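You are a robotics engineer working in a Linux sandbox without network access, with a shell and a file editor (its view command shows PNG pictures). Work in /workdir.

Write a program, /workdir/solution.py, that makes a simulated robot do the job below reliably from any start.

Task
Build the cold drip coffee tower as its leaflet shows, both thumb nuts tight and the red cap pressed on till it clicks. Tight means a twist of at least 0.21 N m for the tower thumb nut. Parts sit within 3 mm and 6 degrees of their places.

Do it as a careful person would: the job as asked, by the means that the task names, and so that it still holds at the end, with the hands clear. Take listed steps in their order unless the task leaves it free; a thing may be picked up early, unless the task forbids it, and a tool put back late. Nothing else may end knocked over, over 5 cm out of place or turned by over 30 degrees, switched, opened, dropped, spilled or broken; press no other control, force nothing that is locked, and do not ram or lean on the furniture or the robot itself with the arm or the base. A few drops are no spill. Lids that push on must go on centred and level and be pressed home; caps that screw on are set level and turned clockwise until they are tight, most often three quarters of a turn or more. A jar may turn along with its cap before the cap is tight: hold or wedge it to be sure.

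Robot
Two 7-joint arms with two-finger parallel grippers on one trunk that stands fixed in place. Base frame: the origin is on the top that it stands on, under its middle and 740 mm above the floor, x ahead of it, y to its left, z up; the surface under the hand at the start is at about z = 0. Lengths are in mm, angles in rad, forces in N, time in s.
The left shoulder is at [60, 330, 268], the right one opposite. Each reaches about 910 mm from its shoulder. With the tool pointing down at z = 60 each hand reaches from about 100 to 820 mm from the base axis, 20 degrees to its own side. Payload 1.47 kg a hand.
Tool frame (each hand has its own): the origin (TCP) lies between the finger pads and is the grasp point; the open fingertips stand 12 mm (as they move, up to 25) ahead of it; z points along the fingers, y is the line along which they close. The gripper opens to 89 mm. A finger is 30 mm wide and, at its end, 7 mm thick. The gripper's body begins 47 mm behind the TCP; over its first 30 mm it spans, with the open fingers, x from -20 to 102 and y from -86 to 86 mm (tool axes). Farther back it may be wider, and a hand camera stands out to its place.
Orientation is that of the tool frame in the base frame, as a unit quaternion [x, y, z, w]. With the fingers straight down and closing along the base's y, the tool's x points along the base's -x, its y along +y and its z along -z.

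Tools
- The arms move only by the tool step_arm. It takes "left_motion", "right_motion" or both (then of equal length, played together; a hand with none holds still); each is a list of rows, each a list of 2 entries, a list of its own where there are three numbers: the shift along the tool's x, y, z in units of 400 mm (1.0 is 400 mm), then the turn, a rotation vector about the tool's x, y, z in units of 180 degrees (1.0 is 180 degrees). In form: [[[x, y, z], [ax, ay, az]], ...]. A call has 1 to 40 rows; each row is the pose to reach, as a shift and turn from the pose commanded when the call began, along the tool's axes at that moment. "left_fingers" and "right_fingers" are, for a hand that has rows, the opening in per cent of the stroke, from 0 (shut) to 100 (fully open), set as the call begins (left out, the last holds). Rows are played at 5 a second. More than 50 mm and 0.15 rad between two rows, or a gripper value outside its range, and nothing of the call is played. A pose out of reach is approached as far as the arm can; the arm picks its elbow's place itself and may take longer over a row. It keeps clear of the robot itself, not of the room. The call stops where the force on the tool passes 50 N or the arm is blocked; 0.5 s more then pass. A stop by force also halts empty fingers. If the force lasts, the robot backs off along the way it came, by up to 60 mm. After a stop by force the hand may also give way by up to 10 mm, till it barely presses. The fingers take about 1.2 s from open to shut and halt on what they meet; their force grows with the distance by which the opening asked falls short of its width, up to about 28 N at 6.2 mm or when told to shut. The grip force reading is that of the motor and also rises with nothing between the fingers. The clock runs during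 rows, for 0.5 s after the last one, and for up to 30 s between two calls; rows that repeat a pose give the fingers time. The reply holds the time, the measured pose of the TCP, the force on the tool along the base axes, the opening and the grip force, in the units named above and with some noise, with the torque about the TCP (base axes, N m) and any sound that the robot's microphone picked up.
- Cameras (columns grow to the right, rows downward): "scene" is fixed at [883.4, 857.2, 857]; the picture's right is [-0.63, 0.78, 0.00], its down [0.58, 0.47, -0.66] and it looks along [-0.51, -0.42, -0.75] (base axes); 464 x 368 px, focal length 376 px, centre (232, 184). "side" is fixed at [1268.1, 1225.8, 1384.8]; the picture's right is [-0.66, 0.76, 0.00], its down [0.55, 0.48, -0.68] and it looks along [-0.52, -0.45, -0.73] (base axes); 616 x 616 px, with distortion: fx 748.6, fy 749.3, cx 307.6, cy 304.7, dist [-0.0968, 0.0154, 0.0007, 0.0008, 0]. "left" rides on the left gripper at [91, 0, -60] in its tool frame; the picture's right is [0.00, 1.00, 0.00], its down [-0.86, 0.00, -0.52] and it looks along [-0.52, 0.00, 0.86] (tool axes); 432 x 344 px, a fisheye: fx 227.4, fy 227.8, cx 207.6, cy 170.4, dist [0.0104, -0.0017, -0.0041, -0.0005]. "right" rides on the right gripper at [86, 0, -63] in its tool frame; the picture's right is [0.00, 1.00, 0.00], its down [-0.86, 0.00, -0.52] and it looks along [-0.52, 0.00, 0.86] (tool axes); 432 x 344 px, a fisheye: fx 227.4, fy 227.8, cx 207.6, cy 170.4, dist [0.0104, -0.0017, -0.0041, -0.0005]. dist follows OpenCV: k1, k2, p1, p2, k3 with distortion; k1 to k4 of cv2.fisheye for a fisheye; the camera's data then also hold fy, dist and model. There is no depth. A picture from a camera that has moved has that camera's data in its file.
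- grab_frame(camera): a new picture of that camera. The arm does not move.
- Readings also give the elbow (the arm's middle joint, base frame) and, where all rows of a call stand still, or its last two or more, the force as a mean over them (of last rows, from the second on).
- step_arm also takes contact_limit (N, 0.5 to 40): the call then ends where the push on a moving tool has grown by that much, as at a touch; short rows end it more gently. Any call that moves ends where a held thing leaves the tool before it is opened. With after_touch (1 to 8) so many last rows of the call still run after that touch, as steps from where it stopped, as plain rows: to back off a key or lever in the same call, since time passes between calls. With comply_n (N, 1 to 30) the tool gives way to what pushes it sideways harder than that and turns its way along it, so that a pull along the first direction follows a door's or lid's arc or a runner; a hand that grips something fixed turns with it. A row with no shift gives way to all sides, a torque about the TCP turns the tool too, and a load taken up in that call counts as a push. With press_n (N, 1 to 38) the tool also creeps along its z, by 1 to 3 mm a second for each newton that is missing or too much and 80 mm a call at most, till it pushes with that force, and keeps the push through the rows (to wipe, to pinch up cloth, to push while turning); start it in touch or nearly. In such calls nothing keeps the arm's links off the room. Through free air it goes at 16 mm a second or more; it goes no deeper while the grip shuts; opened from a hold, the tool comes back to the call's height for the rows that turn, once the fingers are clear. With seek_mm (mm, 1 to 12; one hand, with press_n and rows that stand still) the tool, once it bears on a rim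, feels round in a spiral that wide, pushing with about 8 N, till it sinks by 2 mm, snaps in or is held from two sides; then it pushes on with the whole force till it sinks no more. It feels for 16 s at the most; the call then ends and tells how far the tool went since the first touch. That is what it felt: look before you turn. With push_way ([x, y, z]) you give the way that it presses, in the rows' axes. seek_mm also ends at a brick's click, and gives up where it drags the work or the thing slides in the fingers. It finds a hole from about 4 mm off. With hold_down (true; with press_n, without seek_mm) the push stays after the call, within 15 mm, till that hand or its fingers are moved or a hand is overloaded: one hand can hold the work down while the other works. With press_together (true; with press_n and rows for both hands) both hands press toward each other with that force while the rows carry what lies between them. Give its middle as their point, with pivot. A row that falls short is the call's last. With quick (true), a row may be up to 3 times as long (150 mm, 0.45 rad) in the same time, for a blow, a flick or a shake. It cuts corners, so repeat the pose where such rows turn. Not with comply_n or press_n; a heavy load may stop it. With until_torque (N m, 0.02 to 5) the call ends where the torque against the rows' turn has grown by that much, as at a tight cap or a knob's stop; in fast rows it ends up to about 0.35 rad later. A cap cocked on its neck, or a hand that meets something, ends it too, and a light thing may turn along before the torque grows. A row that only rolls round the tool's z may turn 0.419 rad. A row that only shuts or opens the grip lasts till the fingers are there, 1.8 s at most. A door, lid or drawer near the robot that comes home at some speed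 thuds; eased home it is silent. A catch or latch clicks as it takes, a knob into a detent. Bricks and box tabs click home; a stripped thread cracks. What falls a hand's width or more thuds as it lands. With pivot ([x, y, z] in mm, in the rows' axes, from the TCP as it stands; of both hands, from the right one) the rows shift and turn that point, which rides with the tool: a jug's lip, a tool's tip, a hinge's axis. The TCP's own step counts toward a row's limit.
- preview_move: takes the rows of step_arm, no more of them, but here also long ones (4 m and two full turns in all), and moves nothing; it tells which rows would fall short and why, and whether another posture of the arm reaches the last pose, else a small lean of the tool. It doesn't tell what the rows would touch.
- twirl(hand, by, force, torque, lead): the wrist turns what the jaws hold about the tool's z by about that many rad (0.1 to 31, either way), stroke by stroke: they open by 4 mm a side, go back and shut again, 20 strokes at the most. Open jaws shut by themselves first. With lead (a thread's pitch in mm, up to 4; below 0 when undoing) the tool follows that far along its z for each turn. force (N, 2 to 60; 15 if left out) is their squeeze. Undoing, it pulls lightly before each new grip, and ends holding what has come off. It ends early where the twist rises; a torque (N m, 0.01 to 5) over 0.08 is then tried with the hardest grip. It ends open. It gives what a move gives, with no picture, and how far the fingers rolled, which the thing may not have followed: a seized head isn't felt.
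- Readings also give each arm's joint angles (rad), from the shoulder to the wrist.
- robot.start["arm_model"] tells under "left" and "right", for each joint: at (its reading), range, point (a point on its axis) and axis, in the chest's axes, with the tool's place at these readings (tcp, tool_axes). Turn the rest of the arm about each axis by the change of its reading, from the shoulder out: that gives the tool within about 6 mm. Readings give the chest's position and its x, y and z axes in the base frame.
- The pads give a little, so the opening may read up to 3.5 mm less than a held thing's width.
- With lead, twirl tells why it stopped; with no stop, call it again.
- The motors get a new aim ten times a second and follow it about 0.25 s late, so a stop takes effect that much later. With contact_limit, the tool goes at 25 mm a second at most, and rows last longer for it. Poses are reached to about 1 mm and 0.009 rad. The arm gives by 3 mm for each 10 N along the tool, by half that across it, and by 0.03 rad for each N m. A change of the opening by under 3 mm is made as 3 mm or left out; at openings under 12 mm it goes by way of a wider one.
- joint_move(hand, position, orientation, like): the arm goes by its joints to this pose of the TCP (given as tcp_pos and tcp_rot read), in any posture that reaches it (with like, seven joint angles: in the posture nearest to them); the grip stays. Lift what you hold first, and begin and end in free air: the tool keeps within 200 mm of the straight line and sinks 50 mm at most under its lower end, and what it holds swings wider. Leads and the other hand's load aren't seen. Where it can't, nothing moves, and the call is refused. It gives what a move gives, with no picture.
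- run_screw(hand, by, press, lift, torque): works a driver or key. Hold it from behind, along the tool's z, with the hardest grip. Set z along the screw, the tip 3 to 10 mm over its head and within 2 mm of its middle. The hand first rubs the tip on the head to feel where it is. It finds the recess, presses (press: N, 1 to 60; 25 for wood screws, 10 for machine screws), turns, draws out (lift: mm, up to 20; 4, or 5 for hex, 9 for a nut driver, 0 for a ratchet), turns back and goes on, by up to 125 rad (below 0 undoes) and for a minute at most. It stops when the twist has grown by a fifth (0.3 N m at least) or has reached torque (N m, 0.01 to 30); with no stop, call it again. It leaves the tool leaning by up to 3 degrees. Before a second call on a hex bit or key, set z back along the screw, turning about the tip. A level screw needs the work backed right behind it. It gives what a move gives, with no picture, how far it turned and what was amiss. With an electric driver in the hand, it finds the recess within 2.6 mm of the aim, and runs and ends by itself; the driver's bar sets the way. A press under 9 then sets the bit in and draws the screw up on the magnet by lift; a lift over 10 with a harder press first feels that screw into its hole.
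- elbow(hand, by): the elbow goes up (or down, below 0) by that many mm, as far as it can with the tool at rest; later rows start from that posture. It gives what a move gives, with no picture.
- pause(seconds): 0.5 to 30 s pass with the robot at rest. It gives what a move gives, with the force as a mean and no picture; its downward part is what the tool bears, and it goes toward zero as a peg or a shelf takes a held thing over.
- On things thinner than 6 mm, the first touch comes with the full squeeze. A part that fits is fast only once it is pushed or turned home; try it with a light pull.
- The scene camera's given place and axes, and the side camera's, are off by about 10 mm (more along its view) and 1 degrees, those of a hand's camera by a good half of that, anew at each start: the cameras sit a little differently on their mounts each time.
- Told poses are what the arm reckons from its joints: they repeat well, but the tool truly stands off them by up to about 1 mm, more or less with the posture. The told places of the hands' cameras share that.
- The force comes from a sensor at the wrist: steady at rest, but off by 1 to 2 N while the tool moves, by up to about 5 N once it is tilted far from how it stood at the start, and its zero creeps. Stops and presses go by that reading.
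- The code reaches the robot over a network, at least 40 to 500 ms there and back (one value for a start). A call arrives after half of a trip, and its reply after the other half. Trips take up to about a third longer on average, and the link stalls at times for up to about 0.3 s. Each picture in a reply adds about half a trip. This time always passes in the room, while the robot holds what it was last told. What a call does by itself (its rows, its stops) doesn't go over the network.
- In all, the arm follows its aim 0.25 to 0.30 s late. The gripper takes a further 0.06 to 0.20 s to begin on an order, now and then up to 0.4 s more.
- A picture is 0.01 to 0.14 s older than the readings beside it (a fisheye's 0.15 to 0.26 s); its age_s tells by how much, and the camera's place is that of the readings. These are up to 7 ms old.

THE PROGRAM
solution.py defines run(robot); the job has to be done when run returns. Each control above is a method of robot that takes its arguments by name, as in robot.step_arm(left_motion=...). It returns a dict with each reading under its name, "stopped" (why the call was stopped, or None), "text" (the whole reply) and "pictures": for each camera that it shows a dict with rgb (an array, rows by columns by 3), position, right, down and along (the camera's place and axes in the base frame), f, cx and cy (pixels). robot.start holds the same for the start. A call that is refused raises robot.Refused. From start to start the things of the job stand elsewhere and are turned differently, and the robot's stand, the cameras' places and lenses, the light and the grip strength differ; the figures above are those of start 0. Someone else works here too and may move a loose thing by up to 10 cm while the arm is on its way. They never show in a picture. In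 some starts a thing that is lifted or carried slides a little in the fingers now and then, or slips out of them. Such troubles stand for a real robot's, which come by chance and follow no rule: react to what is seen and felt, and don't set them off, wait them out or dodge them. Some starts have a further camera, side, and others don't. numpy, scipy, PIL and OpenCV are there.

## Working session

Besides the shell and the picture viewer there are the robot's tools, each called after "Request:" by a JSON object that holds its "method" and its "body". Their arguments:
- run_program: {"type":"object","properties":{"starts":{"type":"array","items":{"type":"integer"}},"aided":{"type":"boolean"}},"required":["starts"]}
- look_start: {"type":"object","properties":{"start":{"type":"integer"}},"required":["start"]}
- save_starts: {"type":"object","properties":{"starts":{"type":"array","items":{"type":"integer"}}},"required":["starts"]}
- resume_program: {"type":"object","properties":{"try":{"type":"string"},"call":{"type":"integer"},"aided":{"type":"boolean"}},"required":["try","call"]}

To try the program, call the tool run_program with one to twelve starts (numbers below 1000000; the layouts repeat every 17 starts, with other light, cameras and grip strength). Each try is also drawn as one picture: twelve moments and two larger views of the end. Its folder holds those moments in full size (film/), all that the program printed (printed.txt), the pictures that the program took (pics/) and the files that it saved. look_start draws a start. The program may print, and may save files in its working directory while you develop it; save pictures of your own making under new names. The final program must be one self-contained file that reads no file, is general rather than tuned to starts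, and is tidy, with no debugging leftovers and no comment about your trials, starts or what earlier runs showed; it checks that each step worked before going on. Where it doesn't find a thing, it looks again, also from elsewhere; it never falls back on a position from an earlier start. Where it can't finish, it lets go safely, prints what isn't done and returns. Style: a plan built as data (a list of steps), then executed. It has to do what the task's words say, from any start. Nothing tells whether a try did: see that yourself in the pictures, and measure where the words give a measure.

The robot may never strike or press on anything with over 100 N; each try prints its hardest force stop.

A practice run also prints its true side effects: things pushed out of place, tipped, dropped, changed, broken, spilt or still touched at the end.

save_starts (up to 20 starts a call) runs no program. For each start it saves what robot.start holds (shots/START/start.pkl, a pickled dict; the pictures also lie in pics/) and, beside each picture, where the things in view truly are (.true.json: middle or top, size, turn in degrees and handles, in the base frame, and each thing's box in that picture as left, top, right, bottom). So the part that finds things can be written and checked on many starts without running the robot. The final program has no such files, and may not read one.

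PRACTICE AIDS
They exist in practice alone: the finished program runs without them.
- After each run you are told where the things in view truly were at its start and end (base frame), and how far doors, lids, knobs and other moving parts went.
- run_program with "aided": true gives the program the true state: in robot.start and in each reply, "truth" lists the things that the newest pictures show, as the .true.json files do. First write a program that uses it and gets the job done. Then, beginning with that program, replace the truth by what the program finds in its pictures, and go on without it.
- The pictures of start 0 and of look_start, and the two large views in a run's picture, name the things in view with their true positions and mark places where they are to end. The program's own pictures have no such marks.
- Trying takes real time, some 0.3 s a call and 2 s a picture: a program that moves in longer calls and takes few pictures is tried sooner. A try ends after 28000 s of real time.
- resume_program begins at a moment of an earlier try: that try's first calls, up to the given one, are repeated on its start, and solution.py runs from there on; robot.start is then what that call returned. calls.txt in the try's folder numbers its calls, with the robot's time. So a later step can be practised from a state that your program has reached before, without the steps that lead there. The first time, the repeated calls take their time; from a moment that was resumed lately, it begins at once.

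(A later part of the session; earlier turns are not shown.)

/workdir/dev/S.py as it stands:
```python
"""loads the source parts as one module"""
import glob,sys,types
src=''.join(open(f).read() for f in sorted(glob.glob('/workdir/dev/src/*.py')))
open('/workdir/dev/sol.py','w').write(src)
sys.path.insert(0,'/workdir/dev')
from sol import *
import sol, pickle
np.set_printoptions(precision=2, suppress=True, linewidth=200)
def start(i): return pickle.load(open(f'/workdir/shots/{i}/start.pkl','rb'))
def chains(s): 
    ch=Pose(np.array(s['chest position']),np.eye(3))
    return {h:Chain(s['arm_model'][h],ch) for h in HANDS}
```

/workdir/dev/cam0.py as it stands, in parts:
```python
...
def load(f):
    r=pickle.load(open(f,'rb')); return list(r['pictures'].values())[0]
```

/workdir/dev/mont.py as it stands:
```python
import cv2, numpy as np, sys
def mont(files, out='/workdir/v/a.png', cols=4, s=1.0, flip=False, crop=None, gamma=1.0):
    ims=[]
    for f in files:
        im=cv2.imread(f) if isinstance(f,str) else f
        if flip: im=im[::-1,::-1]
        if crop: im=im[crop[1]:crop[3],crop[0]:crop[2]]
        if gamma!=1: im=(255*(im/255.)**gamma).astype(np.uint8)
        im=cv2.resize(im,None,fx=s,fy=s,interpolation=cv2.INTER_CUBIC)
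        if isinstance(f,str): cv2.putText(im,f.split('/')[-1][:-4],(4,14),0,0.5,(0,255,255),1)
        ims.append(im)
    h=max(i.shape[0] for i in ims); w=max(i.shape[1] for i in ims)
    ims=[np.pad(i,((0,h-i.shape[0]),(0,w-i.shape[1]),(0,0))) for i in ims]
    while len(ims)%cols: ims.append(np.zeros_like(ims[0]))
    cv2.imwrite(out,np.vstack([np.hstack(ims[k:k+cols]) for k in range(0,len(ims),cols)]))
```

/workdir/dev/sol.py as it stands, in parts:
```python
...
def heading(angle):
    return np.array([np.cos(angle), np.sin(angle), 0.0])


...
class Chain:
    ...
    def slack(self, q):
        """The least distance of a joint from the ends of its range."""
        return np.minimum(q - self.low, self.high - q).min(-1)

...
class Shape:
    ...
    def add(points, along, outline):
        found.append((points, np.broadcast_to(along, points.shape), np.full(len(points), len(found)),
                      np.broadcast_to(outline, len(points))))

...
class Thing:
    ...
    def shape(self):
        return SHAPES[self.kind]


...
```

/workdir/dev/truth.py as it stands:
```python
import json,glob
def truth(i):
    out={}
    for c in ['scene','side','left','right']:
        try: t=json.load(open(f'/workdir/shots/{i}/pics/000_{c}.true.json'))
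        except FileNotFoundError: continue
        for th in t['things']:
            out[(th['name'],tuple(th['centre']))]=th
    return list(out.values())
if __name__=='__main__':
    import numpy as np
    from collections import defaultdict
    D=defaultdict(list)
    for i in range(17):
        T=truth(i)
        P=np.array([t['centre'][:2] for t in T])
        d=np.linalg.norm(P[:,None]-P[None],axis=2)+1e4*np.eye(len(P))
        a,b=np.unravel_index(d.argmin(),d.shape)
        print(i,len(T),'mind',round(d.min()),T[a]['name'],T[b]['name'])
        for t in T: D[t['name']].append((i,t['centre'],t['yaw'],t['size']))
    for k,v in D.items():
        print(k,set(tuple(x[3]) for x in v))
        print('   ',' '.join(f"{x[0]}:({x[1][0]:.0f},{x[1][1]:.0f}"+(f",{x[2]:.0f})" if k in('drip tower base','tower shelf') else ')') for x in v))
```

```bash
cd /workdir; cat solution.py; cat dev/lib0.py; cat dev/cal14.py; ls runs/005_start14 | head -100; ls runs/003_start11 runs/004_start11 | head -80
```

```text
import numpy as np, cv2, pickle, time
from scipy.spatial.transform import Rotation as Rot, Slerp
np.set_printoptions(precision=2, suppress=True, linewidth=200)
def down(yaw):
    c,s=np.cos(yaw),np.sin(yaw)
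    return np.array([[-c,-s,0],[-s,c,0],[0,0,-1.]])
class Arm:
    def __init__(s, robot, hand):
        s.r=robot; s.h=hand; s.last=robot.start; s.sync(); s.n=0
    def sync(s):
        s.p=np.array(s.last[s.h+'_tcp_pos'],float); s.R=Rot.from_quat(s.last[s.h+'_tcp_rot']).as_matrix()
    def meas(s):
        return np.array(s.last[s.h+'_tcp_pos'],float), Rot.from_quat(s.last[s.h+'_tcp_rot']).as_matrix()
    def rows(s, poses):
        return [[(s.R.T@(p-s.p)/400).tolist(), (Rot.from_matrix(s.R.T@R).as_rotvec()/np.pi).tolist()] for p,R in poses]
    def move(s, p=None, R=None, fingers=None, step=45, astep=0.14, hold=0, quiet=False, **kw):
        p=s.p.copy() if p is None else np.array(p,float); R=s.R.copy() if R is None else R
        rv=Rot.from_matrix(s.R.T@R).as_rotvec()
        n=max(1,int(np.ceil(max(np.linalg.norm(p-s.p)/step, np.linalg.norm(rv)/astep))))
        poses=[(s.p+(p-s.p)*k/n, s.R@Rot.from_rotvec(rv*k/n).as_matrix()) for k in range(1,n+1)]+[(p,R)]*hold
        while poses:
            part,poses=poses[:40],poses[40:]
            a={s.h+'_motion':s.rows(part)}
            if fingers is not None: a[s.h+'_fingers']=fingers
            s.last=s.r.step_arm(**a,**kw)
            if s.last['stopped'] or 'press_n' in kw or 'comply_n' in kw:
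                s.sync(); break
            s.p,s.R=part[-1]
        mp,mR=s.meas()
        if not quiet: print(s.h,'t',s.last['time_s'],'to',p,'err',mp-p,'aerr',Rot.from_matrix(mR@R.T).as_rotvec()*1000,'F',s.last[s.h+'_contact_force'],'open',s.last[s.h+'_opening'],s.last[s.h+'_gripper_force'],'q',s.last[s.h+'_joint angles'],'stop',s.last['stopped'],list(s.last.get('pictures',{})))
        return s.last
    def snap(s,name,cam=None):
        r=s.r.grab_frame(camera=cam or s.h)
        pickle.dump(r,open(name+'.pkl','wb'))
        cv2.imwrite(name+'.png',r['pictures'][cam or s.h]['rgb'][...,::-1])
        return r
CAMP={'left':np.array([91,0,-60.]),'right':np.array([86,0,-63.])}
CAMR=np.array([[0,-0.856,-0.517],[1,0,0],[0,-0.517,0.856]])
CAMR=Rot.from_matrix(CAMR).as_matrix()
def look(hand,target,along,dist,downhint):
    a=np.array(along,float); a/=np.linalg.norm(a)
    d=np.array(downhint,float); d-=a*(d@a); d/=np.linalg.norm(d)
    Rc=np.stack([np.cross(d,a),d,a],1)
    R=Rc@CAMR.T
    return np.array(target)-a*dist-R@CAMP[hand],R
class Rec:
    """development recorder"""
    def __init__(s, robot):
        s._r=robot; s.start=robot.start; s.Refused=robot.Refused; s.log=[('start',{},robot.start)]
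    def __getattr__(s,name):
        f=getattr(s._r,name)
        def g(**kw):
            r=f(**kw); s.log.append((name,kw,r)); return r
        return g
    def dump(s):
        import pickle; pickle.dump(s.log,open('log.pkl','wb'))
def tip(w): return 12+np.sqrt(55**2-(w/2-8.94)**2)-42.04
def hand_spheres(w):
    t=tip(w); S=[]
    for s in (-1,1):
        for x in (-12,0,12):
            for z in (t-3.5,t-9): S.append((x,s*(w/2+3.5),z,3.5))
        for x in (-9.5,0,9.5):
            for z in (t-17,t-28,t-39): S.append((x,s*(w/2+6.5),z,6.5))
        ye=np.interp(w,[0,25,62,89],[47,59,74,83]); ze=np.interp(w,[0,25,62,89],[-42,-45,-56,-68])
        for a in (0.2,0.6,1): S.append((0,s*((w/2+13)*(1-a)+ye*a),(t-45)*(1-a)+ze*a,10))
        for x in(-13,21): S.append((x,s*44,-55,8))
        S+= [(4,s*28,-71,25),(2,s*22,-100,32),(0,s*12,-130,39),(0,s*12,-155,39)]
    S+=[(4,0,-71,25),(-45,0,-92,21),(-45,0,-111,21),(94,0,-79,26),(45,0,-118,9),(58,0,-110,9),(71,0,-101,9)]
    return np.array(S)
def obstacles(truth,skip=None):
    O=[]
    for t in truth:
        if t is skip: continue
        c=np.array(t['centre'][:2]); u=np.array([np.cos(np.radians(t['yaw'])),np.sin(np.radians(t['yaw']))]); v=np.array([-u[1],u[0]]); h=t['foot_top_z'][1]
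        if 'base' in t['name']:
            O+=[(*(c+u*a+v*b),25,24) for a in (-80,-40,0,40,80) for b in (-35,0,35)]+[(*(c+u*a),12,212) for a in (-70,70)]
        elif 'shelf' in t['name']: O+=[(*c,37,h)]+[(*(c+u*a),15,h) for a in (-70,-50,50,70)]
        elif 'leaflet' in t['name']: O+=[(*(c+u*a+v*b),40,h) for a in np.linspace(-180,180,7) for b in (-60,0,60)]
        else: O.append((*c,t['size'][0]/2,h))
    O+=[(60,330,70,300),(60,-330,70,300),(0,0,90,900)]
    return np.array(O)
def clearance(p,R,w,O):
    S=hand_spheres(w); P=p+S[:,:3]@R.T
    dr=np.linalg.norm(P[:,None,:2]-O[None,:,:2],axis=2)-O[:,2]; dz=P[:,None,2]-O[:,3]
    d=np.hypot(np.maximum(dr,0),np.maximum(dz,0))+np.minimum(np.maximum(dr,dz),0)
    return (d-S[:,3:]).min()
def run(robot):
    robot=Rec(robot)
    try: go(robot)
    finally: robot.dump()
def go(robot):
    L=Arm(robot,'left'); Rr=Arm(robot,'right'); T=robot.start['truth']
    yaw=[0.]
    def goto(p,y,**kw):
        p=np.array(p,float); n=int(abs(y-yaw[0])/2.4)+1; p0=L.p.copy(); y0=yaw[0]
        for k in range(1,n+1): L.move(p0+(p-p0)*k/n,down(y0+(y-y0)*k/n),**kw)
        yaw[0]=y
    p,R=look('right',[390,30,330],[1,0,0],0,[0,0,1]); Rr.move(p+[-120,-330,0],R); park=Rr.p.copy(); show=p
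    seen=set()
    for t in T:
        n=t['name'].split()[-1]
        if n in seen or n=='leaflet': continue
        seen.add(n); c=np.array(t['centre']); h=t['foot_top_z'][1]; az=np.arctan2(c[1]-330,c[0]-60)
        O=obstacles(T,t); OA=obstacles(T)
        if n=='base':
            for k,y in enumerate([0,-1.2,-2.4,-3.6,-4.6]):
                d=down(y)[:,0]
                goto(np.array([c[0],c[1],270])+d*[0,-20,30,60,0][k],y,hold=2); L.snap(f'base_{k}')
            y=np.radians(t['yaw'])-np.pi/2-0.7
            goto([c[0],c[1],270],y); goto([c[0],c[1],150],y,hold=2,fingers=60); L.snap('base_low'); goto([c[0],c[1],330],y)
            continue
        w={'carafe':58,'shelf':74,'cup':52,'sieve':10,'spreader':52,'sleeve':22,'jar':58,'valve':8,'lid':58,'nut':30,'cap':22}[n]
        wo=min(88,w+24); zt=max(2,h-14); zg=zt+tip(w)
        ys=np.arange(az-3.2,az-0.2,0.1)
        if n=='shelf': ys=np.array([y for y in np.radians(t['yaw'])+np.pi*np.arange(-3,3) if az-4<y<az+0.2])
        cl=[min(min(clearance(np.array([c[0],c[1],z]),down(y),wo,O) for z in (zg,zg+30,zg+80)),25) for y in ys]
        y=ys[int(np.argmax(np.array(cl)-0.5*abs(ys-az+2.5)))]; print(n,'yaw',y,'clear',max(cl))
        goto([c[0],c[1],330],y,fingers=100)
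        d=down(y)[:,0]
        for k,(off,z) in enumerate([(-90,h+75),(-20,h+70),(30,h+55)]):
            p=np.array([c[0],c[1],z])+d*off
            while clearance(p,down(y),89,OA)<10: p[2]+=5
            if k==0: goto([p[0],p[1],330],y)
            goto(p,y,hold=2); L.snap(f'{n}_t{k}')
        goto([c[0],c[1],L.p[2]],y,fingers=wo/.888,hold=3)
        goto([c[0],c[1],zg],y,step=20,hold=1); L.move(fingers=0,hold=8); L.snap(f'{n}_g')
        goto([c[0],c[1],zg+60],y,step=20); goto([c[0],c[1],350],y); L.snap(f'{n}_h')
        goto([560,30,330+zg-h/2],-np.pi); Rr.move(show,hold=2); Rr.snap(f'{n}_s0')
        goto([560,30,330+zg+50],-np.pi,hold=2); Rr.snap(f'{n}_s1')
        Rr.move(park)
        goto([c[0],c[1],350],y); goto([c[0],c[1],zg+5],y); r=L.move([c[0],c[1],zg-5],contact_limit=3); print(r['text'])
        L.move(fingers=wo/.888,hold=4); goto([c[0],c[1],330],y)
import numpy as np, cv2, pickle, time
from scipy.spatial.transform import Rotation as Rot, Slerp
np.set_printoptions(precision=2, suppress=True, linewidth=200)
def down(yaw):
    c,s=np.cos(yaw),np.sin(yaw)
    return np.array([[-c,-s,0],[-s,c,0],[0,0,-1.]])
class Arm:
    def __init__(s, robot, hand):
        s.r=robot; s.h=hand; s.last=robot.start; s.sync(); s.n=0
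    def sync(s):
        s.p=np.array(s.last[s.h+'_tcp_pos'],float); s.R=Rot.from_quat(s.last[s.h+'_tcp_rot']).as_matrix()
    def meas(s):
        return np.array(s.last[s.h+'_tcp_pos'],float), Rot.from_quat(s.last[s.h+'_tcp_rot']).as_matrix()
    def rows(s, poses):
        return [[(s.R.T@(p-s.p)/400).tolist(), (Rot.from_matrix(s.R.T@R).as_rotvec()/np.pi).tolist()] for p,R in poses]
    def move(s, p=None, R=None, fingers=None, step=45, astep=0.14, hold=0, quiet=False, **kw):
        p=s.p.copy() if p is None else np.array(p,float); R=s.R.copy() if R is None else R
        rv=Rot.from_matrix(s.R.T@R).as_rotvec()
        n=max(1,int(np.ceil(max(np.linalg.norm(p-s.p)/step, np.linalg.norm(rv)/astep))))
        poses=[(s.p+(p-s.p)*k/n, s.R@Rot.from_rotvec(rv*k/n).as_matrix()) for k in range(1,n+1)]+[(p,R)]*hold
        while poses:
            part,poses=poses[:40],poses[40:]
            a={s.h+'_motion':s.rows(part)}
            if fingers is not None: a[s.h+'_fingers']=fingers
            s.last=s.r.step_arm(**a,**kw)
            if s.last['stopped'] or 'press_n' in kw or 'comply_n' in kw:
                s.sync(); break
            s.p,s.R=part[-1]
        mp,mR=s.meas()
        if not quiet: print(s.h,'t',s.last['time_s'],'to',p,'err',mp-p,'aerr',Rot.from_matrix(mR@R.T).as_rotvec()*1000,'F',s.last[s.h+'_contact_force'],'open',s.last[s.h+'_opening'],s.last[s.h+'_gripper_force'],'q',s.last[s.h+'_joint angles'],'stop',s.last['stopped'],list(s.last.get('pictures',{})))
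        return s.last
    def snap(s,name,cam=None):
        r=s.r.grab_frame(camera=cam or s.h)
        pickle.dump(r,open(name+'.pkl','wb'))
        cv2.imwrite(name+'.png',r['pictures'][cam or s.h]['rgb'][...,::-1])
        return r
CAMP={'left':np.array([91,0,-60.]),'right':np.array([86,0,-63.])}
CAMR=np.array([[0,-0.856,-0.517],[1,0,0],[0,-0.517,0.856]])
CAMR=Rot.from_matrix(CAMR).as_matrix()
def look(hand,target,along,dist,downhint):
    a=np.array(along,float); a/=np.linalg.norm(a)
    d=np.array(downhint,float); d-=a*(d@a); d/=np.linalg.norm(d)
    Rc=np.stack([np.cross(d,a),d,a],1)
    R=Rc@CAMR.T
    return np.array(target)-a*dist-R@CAMP[hand],R
import sys,time; sys.path.insert(0,'/workdir/dev')
from viz import *
V,M,log=log_views('/workdir/runs/005_start14/log.pkl')
T=truth_things(log[0][2]['truth'])
VL=[v for v in V if v.hand=='left']
use=VL[:9]
good=[t for t in T if t.kind in('shelf','nut','lid','cap','spreader','sleeve')]
pairs=[(v,t) for v in use for t in good]
sp={t:np.array([1,1,0,0,0,0.02*(t.kind=='shelf')]) for t in good}; sp[M['left']]=np.array([5,5,5,.01,.01,.01])
t0=time.time(); E=fit(pairs,sp,T,spans=(8,6,4,2.5,1.5,1.5)); print(time.time()-t0,M['left'].pose.p,np.degrees(turn_of(M['left'].pose.R)))
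print([round(float(np.median(np.abs(e.misses()))),2) for e in E])
b=T[0]
mont([show(edges_of(v,b,T),box=640) for v in VL[:6]],cols=3)
pickle.dump((M['left'].pose.p,M['left'].pose.R),open('/workdir/dev/m14.pkl','wb'))
base_0.pkl
base_0.png
base_1.pkl
base_1.png
base_2.pkl
base_2.png
base_3.pkl
base_3.png
base_4.pkl
base_4.png
base_low.pkl
base_low.png
calls.txt
cap_g.pkl
cap_g.png
cap_h.pkl
cap_h.png
cap_s0.pkl
cap_s0.png
cap_s1.pkl
cap_s1.png
cap_t0.pkl
cap_t0.png
cap_t1.pkl
cap_t1.png
cap_t2.pkl
cap_t2.png
carafe_g.pkl
carafe_g.png
carafe_h.pkl
carafe_h.png
carafe_s0.pkl
carafe_s0.png
carafe_s1.pkl
carafe_s1.png
carafe_t0.pkl
carafe_t0.png
carafe_t1.pkl
carafe_t1.png
carafe_t2.pkl
carafe_t2.png
cup_g.pkl
cup_g.png
cup_h.pkl
cup_h.png
cup_s0.pkl
cup_s0.png
cup_s1.pkl
cup_s1.png
cup_t0.pkl
cup_t0.png
cup_t1.pkl
cup_t1.png
cup_t2.pkl
cup_t2.png
film
film.png
jar_g.pkl
jar_g.png
jar_h.pkl
jar_h.png
jar_s0.pkl
jar_s0.png
jar_s1.pkl
jar_s1.png
jar_t0.pkl
jar_t0.png
jar_t1.pkl
jar_t1.png
jar_t2.pkl
jar_t2.png
lid_g.pkl
lid_g.png
lid_h.pkl
lid_h.png
lid_s0.pkl
lid_s0.png
lid_s1.pkl
lid_s1.png
lid_t0.pkl
lid_t0.png
lid_t1.pkl
lid_t1.png
lid_t2.pkl
lid_t2.png
log.pkl
nut_g.pkl
nut_g.png
nut_h.pkl
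nut_h.png
nut_s0.pkl
nut_s0.png
nut_s1.pkl
nut_s1.png
nut_t0.pkl
nut_t0.png
nut_t1.pkl
nut_t1.png
nut_t2.pkl
nut_t2.png
runs/003_start11:
all.pkl
all.png
calls.txt
film
film.png
leaf00.pkl
leaf00.png
leaf01.pkl
leaf01.png
leaf02.pkl
leaf02.png
leaf03.pkl
leaf03.png
leaf04.pkl
leaf04.png
leaf10.pkl
leaf10.png
leaf11.pkl
leaf11.png
leaf12.pkl
leaf12.png
leaf13.pkl
leaf13.png
leaf14.pkl
leaf14.png
leaf20.pkl
leaf20.png
leaf21.pkl
leaf21.png
leaf22.pkl
leaf22.png
leaf23.pkl
leaf23.png
leaf24.pkl
leaf24.png
pics
printed.txt
solution.py

runs/004_start11:
calls.txt
film
film.png
h_y0_100.pkl
h_y0_100.png
h_y0_100_high.pkl
h_y0_100_high.png
h_y180_0.pkl
h_y180_0.png
h_y180_100.pkl
h_y180_100.png
h_y180_100_low.pkl
h_y180_100_low.png
h_y180_15.pkl
h_y180_15.png
h_y180_28.pkl
h_y180_28.png
h_y180_40.pkl
h_y180_40.png
h_y180_70.pkl
h_y180_70.png
h_y180_85.pkl
h_y180_85.png
h_y225_100.pkl
h_y225_100.png
h_y270_100.pkl
h_y270_100.png
h_y270_100_low.pkl
h_y270_100_low.png
h_y90_0.pkl
h_y90_0.png
h_y90_100.pkl
h_y90_100.png
own_0.pkl
own_0.png
own_100.pkl
own_100.png
own_15.pkl
own_15.png
```

View /workdir/start0/pics/000_side.png

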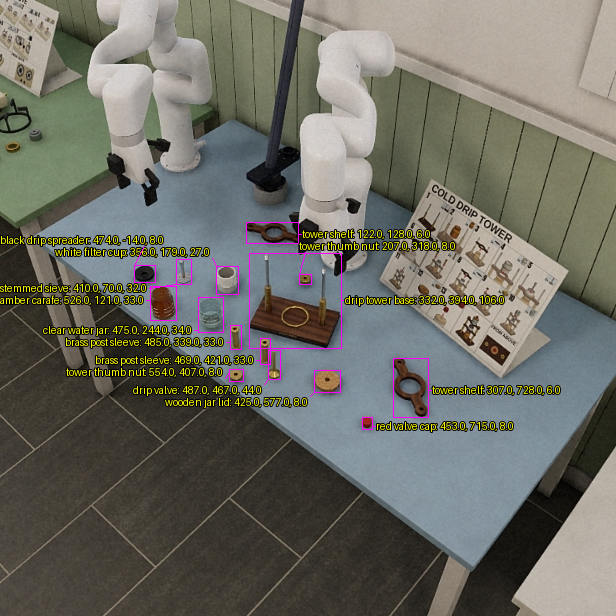

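```bash
cd /workdir/dev; cat > t1.py <<'E'
from mont import mont
d='/workdir/runs/005_start14/'
mont([d+f'{k}_{s}.png' for k in ('cup','spreader','carafe') for s in ('s0','s1','t1','h')],cols=4,s=1.1)
E
python t1.py; ls ../runs/003_start11/pics | head
```

```text
000_left.json
000_left.png
000_right.json
000_right.png
000_scene.json
000_scene.png
000_side.json
000_side.png
006_left.json
006_left.png
```

View /workdir/v/a.png

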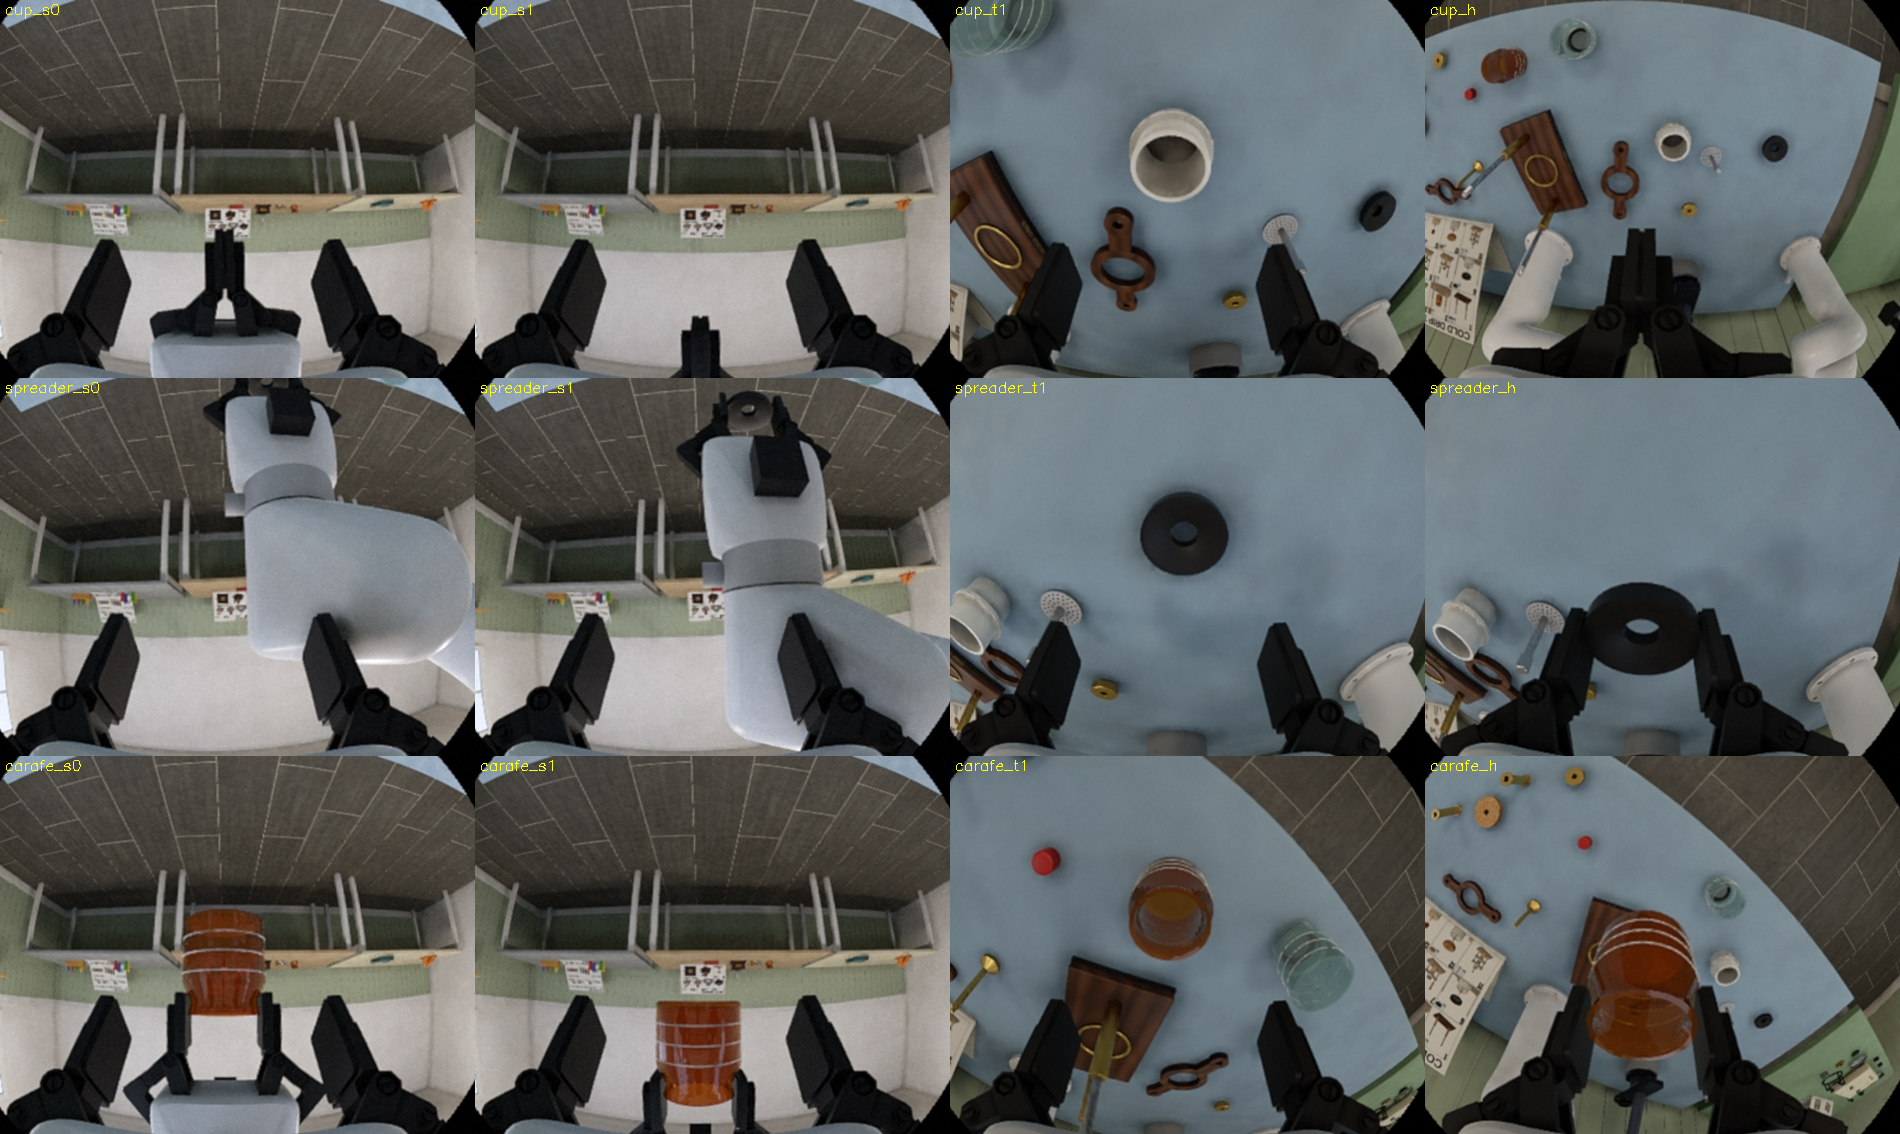

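View /workdir/runs/003_start11/all.png

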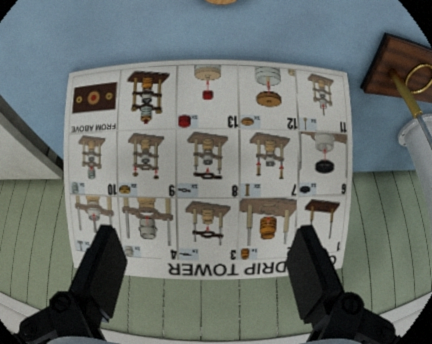

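```bash
cd /workdir/dev; cat > t1.py <<'E'
from S import *
from truth import truth
s=start(0); C=chains(s)
print(C['left'].low,C['left'].high); print(C['right'].low,C['right'].high)
print([k for k in s.keys()]); print(s['text'])
from mont import mont
mont([f'/workdir/shots/{i}/pics/000_scene.png' for i in range(17)],cols=5,s=0.85)
import os
print([i for i in range(17) if os.path.exists(f'/workdir/shots/{i}/pics/000_side.png')])
E
python t1.py
```

```text
[-3.05 -2.02 -3.05 -0.05 -3.05 -1.66 -3.05] [3.05 2.06 3.05 3.16 3.05 3.11 3.05]
[-3.05 -2.02 -3.05 -0.05 -3.05 -1.66 -3.05] [3.05 2.06 3.05 3.16 3.05 3.11 3.05]
['stopped', 'text', 'time_s', 'left_tcp_pos', 'left_tcp_rot', 'left_contact_force', 'left_moment', 'left_opening', 'left_gripper_force', 'left_joint angles', 'left_elbow', 'right_tcp_pos', 'right_tcp_rot', 'right_contact_force', 'right_moment', 'right_opening', 'right_gripper_force', 'right_joint angles', 'right_elbow', 'chest position', 'chest axes', 'pictures', 'arm_model']
time_s: 0.0
left_tcp_pos: [383.4, 513.6, 332.7]
left_tcp_rot: [0.0, 1.0, 0.0, 0.001]
left_contact_force: [0.0, 0.0, 0.0]
left_moment: [0.0, 0.0, 0.0]
left_opening: 88.8
left_gripper_force: 0.0
left_joint angles: [-0.785, -0.374, 0.22, 2.101, 0.08, 1.405, 2.548]
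left_elbow: [26.0, 280.1, 560.0]
right_tcp_pos: [462.2, 9.6, 291.4]
right_tcp_rot: [-0.001, 1.0, 0.0, 0.0]
right_contact_force: [0.0, 0.0, 0.0]
right_moment: [0.0, 0.0, 0.0]
right_opening: 88.8
right_gripper_force: 0.0
right_joint angles: [0.518, 0.166, 0.201, 1.66, -0.033, 1.319, -2.419]
right_elbow: [141.0, -272.0, 548.0]
chest position: [0.2, -0.1, 268.2]
chest axes: [[1.0, 0.0004, 0.0], [-0.0004, 1.0, 0.0], [0.0, 0.0, 1.0]]
[0, 1, 2, 3, 4, 5, 6, 7, 8, 9, 10, 11, 12, 13, 14, 15, 16]
```

View /workdir/v/a.png

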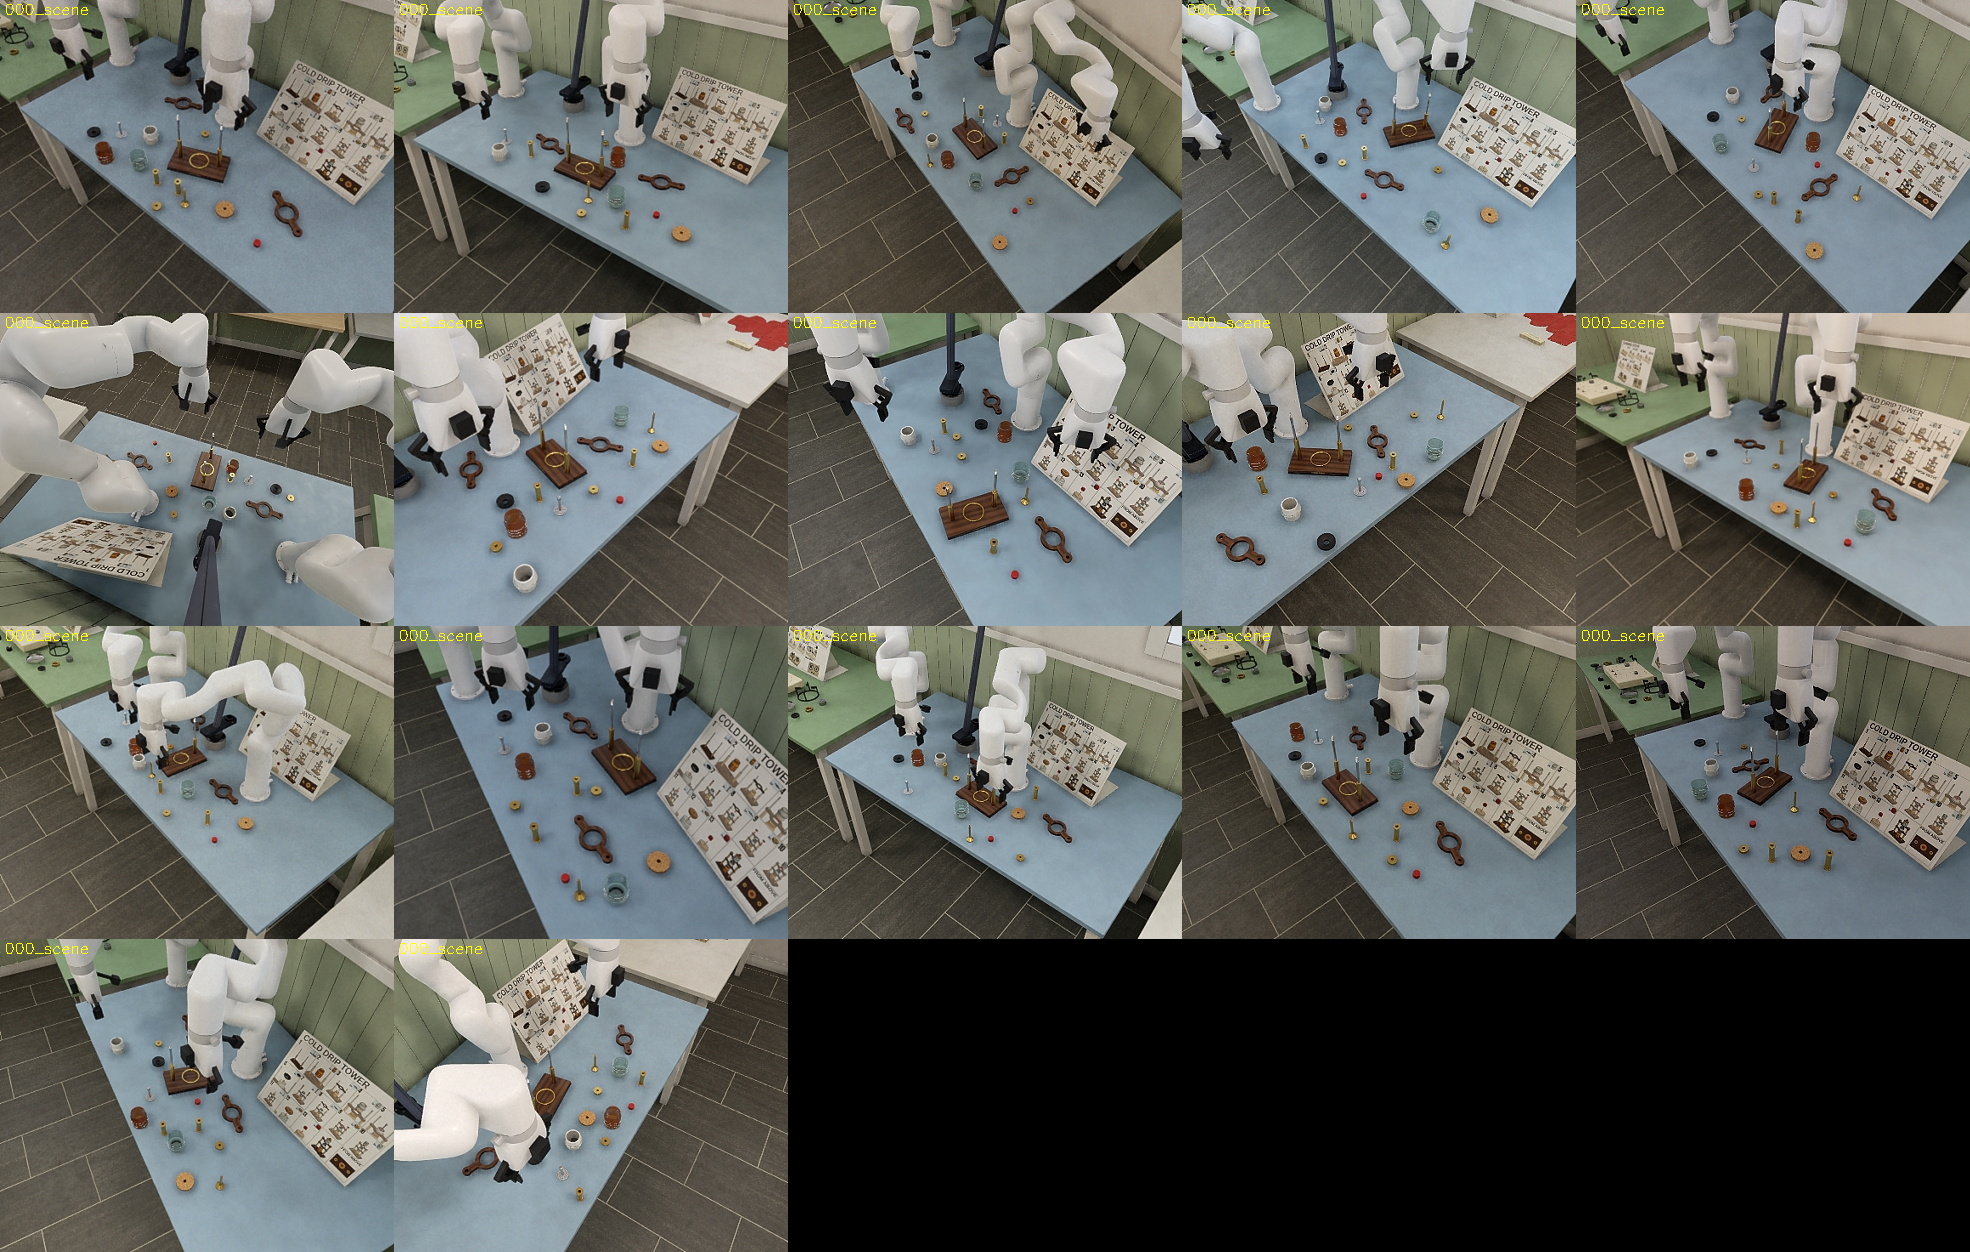

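```bash
cd /workdir/dev; cat > src/40_space.py <<'E'
# ---------------------------------------------------------------- free space and paths

FAR = 60.0
LINK_MARGIN = 18.0
TRAVEL_MARGIN = 18.0
JOINT_COST = np.array([1.0, 1.2, 0.8, 0.8, 0.6, 0.6, 0.25])


def block(x, y, z0, z1, radius=0.0, half=(0.0, 0.0), yaw=0.0, skin=0.0):
    """An upright box with rounded corners: a cylinder if it has no sides, a ball if it is all skin."""
    return [x, y, np.cos(yaw), np.sin(yaw), *half, radius, z0, z1, skin]


def ball_blocks(balls, extra=0.0):
    return [block(x, y, z, z, skin=r + extra) for x, y, z, r in balls]


def thing_balls(thing):
    """Balls that cover a part, in its own axes."""
    balls = []
    for x, z0, z1, _, radius in thing.shape.tubes:
        layers = int(np.ceil((z1 - z0) / 12))
        half = (z1 - z0) / layers / 2
        for z in z0 + half * (2 * np.arange(layers) + 1):
            if radius < 16:
                balls.append((x, 0, z, np.hypot(radius, half)))
            else:
                balls += [(*([x, 0, z] + (radius - 7) * heading(a)), 10) for a in np.arange(10) * np.pi / 5]
    return np.array(balls + [(*np.mean(box, 0), 14) for box in thing.shape.boxes])


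def thing_blocks(thing):
    pose = thing.pose
    if pose.tilt > 0.1:
        balls = thing_balls(thing)
        return ball_blocks(np.column_stack([pose(balls[:, :3]), balls[:, 3]]))
    z = pose.p[2]
    blocks = [block(*pose([x, 0, 0])[:2], z + z0, z + z1, radius) for x, z0, z1, _, radius in thing.shape.tubes]
    return blocks + [block(*pose(np.add(low, high) / 2)[:2], z + low[2], z + high[2], 0, np.subtract(high, low)[:2] / 2,
                           pose.yaw) for low, high in thing.shape.boxes]


def distances(points, blocks):
    x, y, cos, sin, half_u, half_v, radius, z0, z1, skin = blocks.T
    dx, dy, z = points[..., :1] - x, points[..., 1:2] - y, points[..., 2:3]
    u, v = np.abs(dx * cos + dy * sin) - half_u, np.abs(dy * cos - dx * sin) - half_v
    side = np.hypot(np.maximum(u, 0), np.maximum(v, 0)) + np.minimum(np.maximum(u, v), 0) - radius
    height = np.maximum(z - z1, z0 - z)
    return np.hypot(np.maximum(side, 0), np.maximum(height, 0)) + np.minimum(np.maximum(side, height), 0) - skin


def gaps(balls, blocks):
    """For each set of balls, its least distance from the blocks (FAR at most)."""
    balls, blocks = np.asarray(balls, np.float32), np.asarray(blocks, np.float32).reshape(-1, 10)
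    middle = balls[..., :3].mean(-2, keepdims=True)
    extent = (np.linalg.norm(balls[..., :3] - middle, axis=-1) + balls[..., 3]).max(-1)
    near = (distances(middle, blocks)[:, 0] < extent[:, None] + FAR).any(0)
    return (distances(balls, blocks[near]) - balls[..., 3:]).min((-2, -1), initial=FAR)


def hand_gaps(poses, balls, blocks):
    return gaps([np.column_stack([pose(balls[:, :3]), balls[:, 3]]) for pose in poses], blocks)


class Space:
    """The joint angles at which one arm, with its hand as given, is clear of the blocks and of itself."""

    def __init__(self, chain, hand, blocks, margin=TRAVEL_MARGIN):
        self.chain, self.hand, self.margin = chain, hand, margin
        x, y, z = chain.shoulder
        self.blocks = np.array(blocks)
        self.column = np.array([block(x, y, 0, 25, 66), block(x, y, 25, z, 52)])

    def spare(self, q):
        """By how many mm each posture is clear beyond the margins."""
        links, hand = self.chain.balls(np.atleast_2d(q), self.hand)
        inner, outer = links[:, :10], np.concatenate([links[:, -4:], hand[:, hand[0, :, 3] > 6]], 1)
        apart = np.linalg.norm(inner[:, :, None, :3] - outer[:, None, :, :3], axis=-1)
        own = np.minimum((apart - inner[:, :, None, 3] - outer[:, None, :, 3]).min((1, 2)), gaps(outer, self.column))
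        return np.minimum.reduce([gaps(links[:, 2:], self.blocks) - LINK_MARGIN, own - LINK_MARGIN,
                                  gaps(hand, self.blocks) - self.margin])

    def passes(self, a, b, floor=0.0):
        count = int(np.abs(b - a) @ [600, 600, 400, 500, 300, 300, 110] / 22) + 2
        q = np.linspace(a, b, count)
        return all(self.spare(q[k::4]).min(initial=0) >= floor for k in (2, 0, 1, 3))

    def path(self, start, goal, tries=500):
        """Waypoints from start to goal: two trees are grown until they meet, then corners are cut."""
        floor = min(self.spare([start, goal]).min() - 1, 0)
        if self.passes(start, goal, floor):
            return [start, goal]
        dice = np.random.default_rng(0)
        trees = [[start]], [[goal]]
        for attempt in range(tries):
            near, far = trees[attempt % 2], trees[1 - attempt % 2]
            aim = start + dice.random() * (goal - start) + dice.normal(size=7) * dice.uniform(0.2, 1.0)
            stem = min(near, key=lambda way: np.abs(way[-1] - aim) @ JOINT_COST)
            step = aim - stem[-1]
            node = stem[-1] + step * min(1, dice.uniform(0.2, 1.2) / np.linalg.norm(step))
            if self.chain.slack(node) < 0.1 or self.spare(node)[0] < 0 or not self.passes(stem[-1], node, floor):
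                continue
            near.append(stem + [node])
            other = min(far, key=lambda way: np.abs(way[-1] - node) @ JOINT_COST)
            if self.passes(node, other[-1], floor):
                way = near[-1] + other[::-1]
                return self.shortened(way[::-1] if attempt % 2 else way, floor)
        return None

    def shortened(self, way, floor):
        for _ in range(3):
            k = 1
            while k < len(way) - 1:
                before, after = way[k - 1], way[k + 1]
                if self.passes(before, after, floor):
                    del way[k]
                    continue
                nearer = (2 * way[k] + before + after) / 4
                if self.spare(nearer)[0] > 0 and self.passes(before, nearer, floor) and self.passes(nearer, after, floor):
                    way[k] = nearer
                k += 1
        return way


E
cat > t1.py <<'E'
from S import *
from truth import truth
import json
for i in range(17):
    T=truth(i); s=start(i)
    print(i,[ (t['centre'],t['size'],t['yaw']) for t in T if 'leaflet' in t['name']], s['left_tcp_pos'],s['right_tcp_pos'], s['chest position'])
print(json.load(open('/workdir/shots/0/pics/000_scene.true.json')))
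E
python t1.py
```

```text
0 [] [383.4, 513.6, 332.7] [462.2, 9.6, 291.4] [0.2, -0.1, 268.2]
1 [] [415.7, 491.8, 340.3] [545.2, 9.7, 254.5] [0.0, 0.1, 268.0]
2 [([36.0, 652.0, 133.0], [420.0, 193.0, 265.0], 100.0)] [69.4, 730.6, 281.1] [456.4, 75.2, 279.1] [-0.1, 0.1, 268.0]
3 [([421.0, 658.0, 133.0], [420.0, 193.0, 265.0], 44.0)] [342.9, 406.8, 339.3] [549.5, -329.6, 216.6] [0.1, -0.1, 268.0]
4 [] [342.7, 420.6, 353.1] [549.8, -330.0, 216.4] [-0.1, -0.1, 268.1]
5 [] [409.9, 215.3, 302.5] [377.9, -103.1, 291.2] [-0.2, 0.1, 267.9]
6 [] [351.9, 535.7, 324.6] [385.6, 69.3, 342.9] [-0.0, -0.0, 268.0]
7 [([326.0, 602.0, 133.0], [420.0, 193.0, 265.0], 53.0)] [419.9, 486.5, 253.7] [491.6, -54.7, 352.9] [-0.1, -0.0, 267.9]
8 [] [401.3, 429.2, 300.2] [386.9, 59.9, 306.3] [-0.0, 0.1, 268.0]
9 [] [369.1, 523.6, 345.0] [462.5, 5.2, 345.9] [-0.0, 0.1, 268.1]
10 [] [431.0, 168.4, 279.0] [380.5, -92.6, 290.3] [0.1, 0.0, 268.0]
11 [([449.0, 656.0, 133.0], [420.0, 193.0, 265.0], 42.0)] [363.7, 394.8, 322.7] [388.3, 51.5, 278.9] [0.1, -0.0, 267.9]
12 [] [410.9, 465.9, 277.2] [387.1, 60.6, 311.8] [0.1, 0.1, 267.9]
13 [] [383.4, 520.1, 359.5] [388.1, 48.0, 316.0] [0.1, 0.1, 268.1]
14 [] [363.4, 527.9, 359.4] [462.4, 6.0, 250.3] [-0.0, -0.0, 267.8]
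15 [] [371.7, 521.7, 332.1] [536.6, 24.8, 254.0] [0.0, 0.0, 268.0]
16 [] [360.6, 488.8, 359.3] [463.1, 6.7, 316.6] [0.0, -0.1, 268.0]
{'time_s': 0.0, 'things': [{'name': 'drip tower base', 'centre': [332.0, 394.0, 106.0], 'size': [202.0, 112.0, 212.0], 'yaw': 113.0, 'tilt': 0, 'foot_top_z': [0.0, 212.0], 'box': [196, 135, 272, 216]}, {'name': 'amber carafe', 'centre': [526.0, 121.0, 33.0], 'size': [58.0, 58.0, 66.0], 'yaw': -77.0, 'tilt': 0, 'foot_top_z': [0.0, 66.0], 'box': [112, 166, 135, 194]}, {'name': 'tower shelf', 'centre': [122.0, 128.0, 6.0], 'size': [168.0, 74.0, 12.0], 'yaw': -68.0, 'tilt': 0, 'foot_top_z': [0.0, 12.0], 'box': [193, 114, 238, 130]}, {'name': 'white filter cup', 'centre': [356.0, 179.0, 27.0], 'size': [58.0, 58.0, 54.0], 'yaw': -52.0, 'tilt': 0, 'foot_top_z': [0.0, 54.0], 'box': [168, 148, 187, 170]}, {'name': 'stemmed sieve', 'centre': [410.0, 70.0, 32.0], 'size': [40.0, 40.0, 64.0], 'yaw': 134.0, 'tilt': 0, 'foot_top_z': [0.0, 64.0], 'box': [137, 143, 149, 163]}, {'name': 'black drip spreader', 'centre': [474.0, -14.0, 8.0], 'size': [52.0, 52.0, 15.0], 'yaw': 166.0, 'tilt': 0, 'foot_top_z': [0.0, 15.0], 'box': [102, 149, 119, 162]}, {'name': 'brass post sleeve', 'centre': [485.0, 339.0, 33.0], 'size': [22.0, 22.0, 66.0], 'yaw': -158.0, 'tilt': 0, 'foot_top_z': [0.0, 66.0], 'box': [179, 198, 189, 219]}, {'name': 'brass post sleeve', 'centre': [469.0, 421.0, 33.0], 'size': [22.0, 22.0, 66.0], 'yaw': 81.0, 'tilt': 0, 'foot_top_z': [0.0, 66.0], 'box': [205, 210, 214, 231]}, {'name': 'tower shelf', 'centre': [307.0, 728.0, 6.0], 'size': [168.0, 74.0, 12.0], 'yaw': -123.0, 'tilt': 0, 'foot_top_z': [0.0, 12.0], 'box': [320, 224, 356, 280]}, {'name': 'clear water jar', 'centre': [475.0, 244.0, 34.0], 'size': [58.0, 58.0, 68.0], 'yaw': 179.0, 'tilt':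 0, 'foot_top_z': [0.0, 68.0], 'box': [152, 174, 174, 203]}, {'name': 'drip valve', 'centre': [487.0, 467.0, 44.0], 'size': [28.0, 28.0, 88.0], 'yaw': 81.0, 'tilt': 0, 'foot_top_z': [0.0, 88.0], 'box': [213, 222, 223, 245]}, {'name': 'wooden jar lid', 'centre': [425.0, 577.0, 8.0], 'size': [58.0, 58.0, 16.0], 'yaw': -65.0, 'tilt': 0, 'foot_top_z': [0.0, 16.0], 'box': [253, 236, 276, 257]}, {'name': 'tower thumb nut', 'centre': [207.0, 318.0, 8.0], 'size': [30.0, 30.0, 15.0], 'yaw': 106.0, 'tilt': 0, 'foot_top_z': [0.0, 15.0], 'box': [237, 154, 246, 162]}, {'name': 'tower thumb nut', 'centre': [554.0, 407.0, 8.0], 'size': [30.0, 30.0, 15.0], 'yaw': 29.0, 'tilt': 0, 'foot_top_z': [0.0, 15.0], 'box': [178, 237, 190, 249]}, {'name': 'red valve cap', 'centre': [453.0, 715.0, 8.0], 'size': [22.0, 22.0, 16.0], 'yaw': 127.0, 'tilt': 0, 'foot_top_z': [0.0, 16.0], 'box': [298, 281, 307, 292]}]}
```

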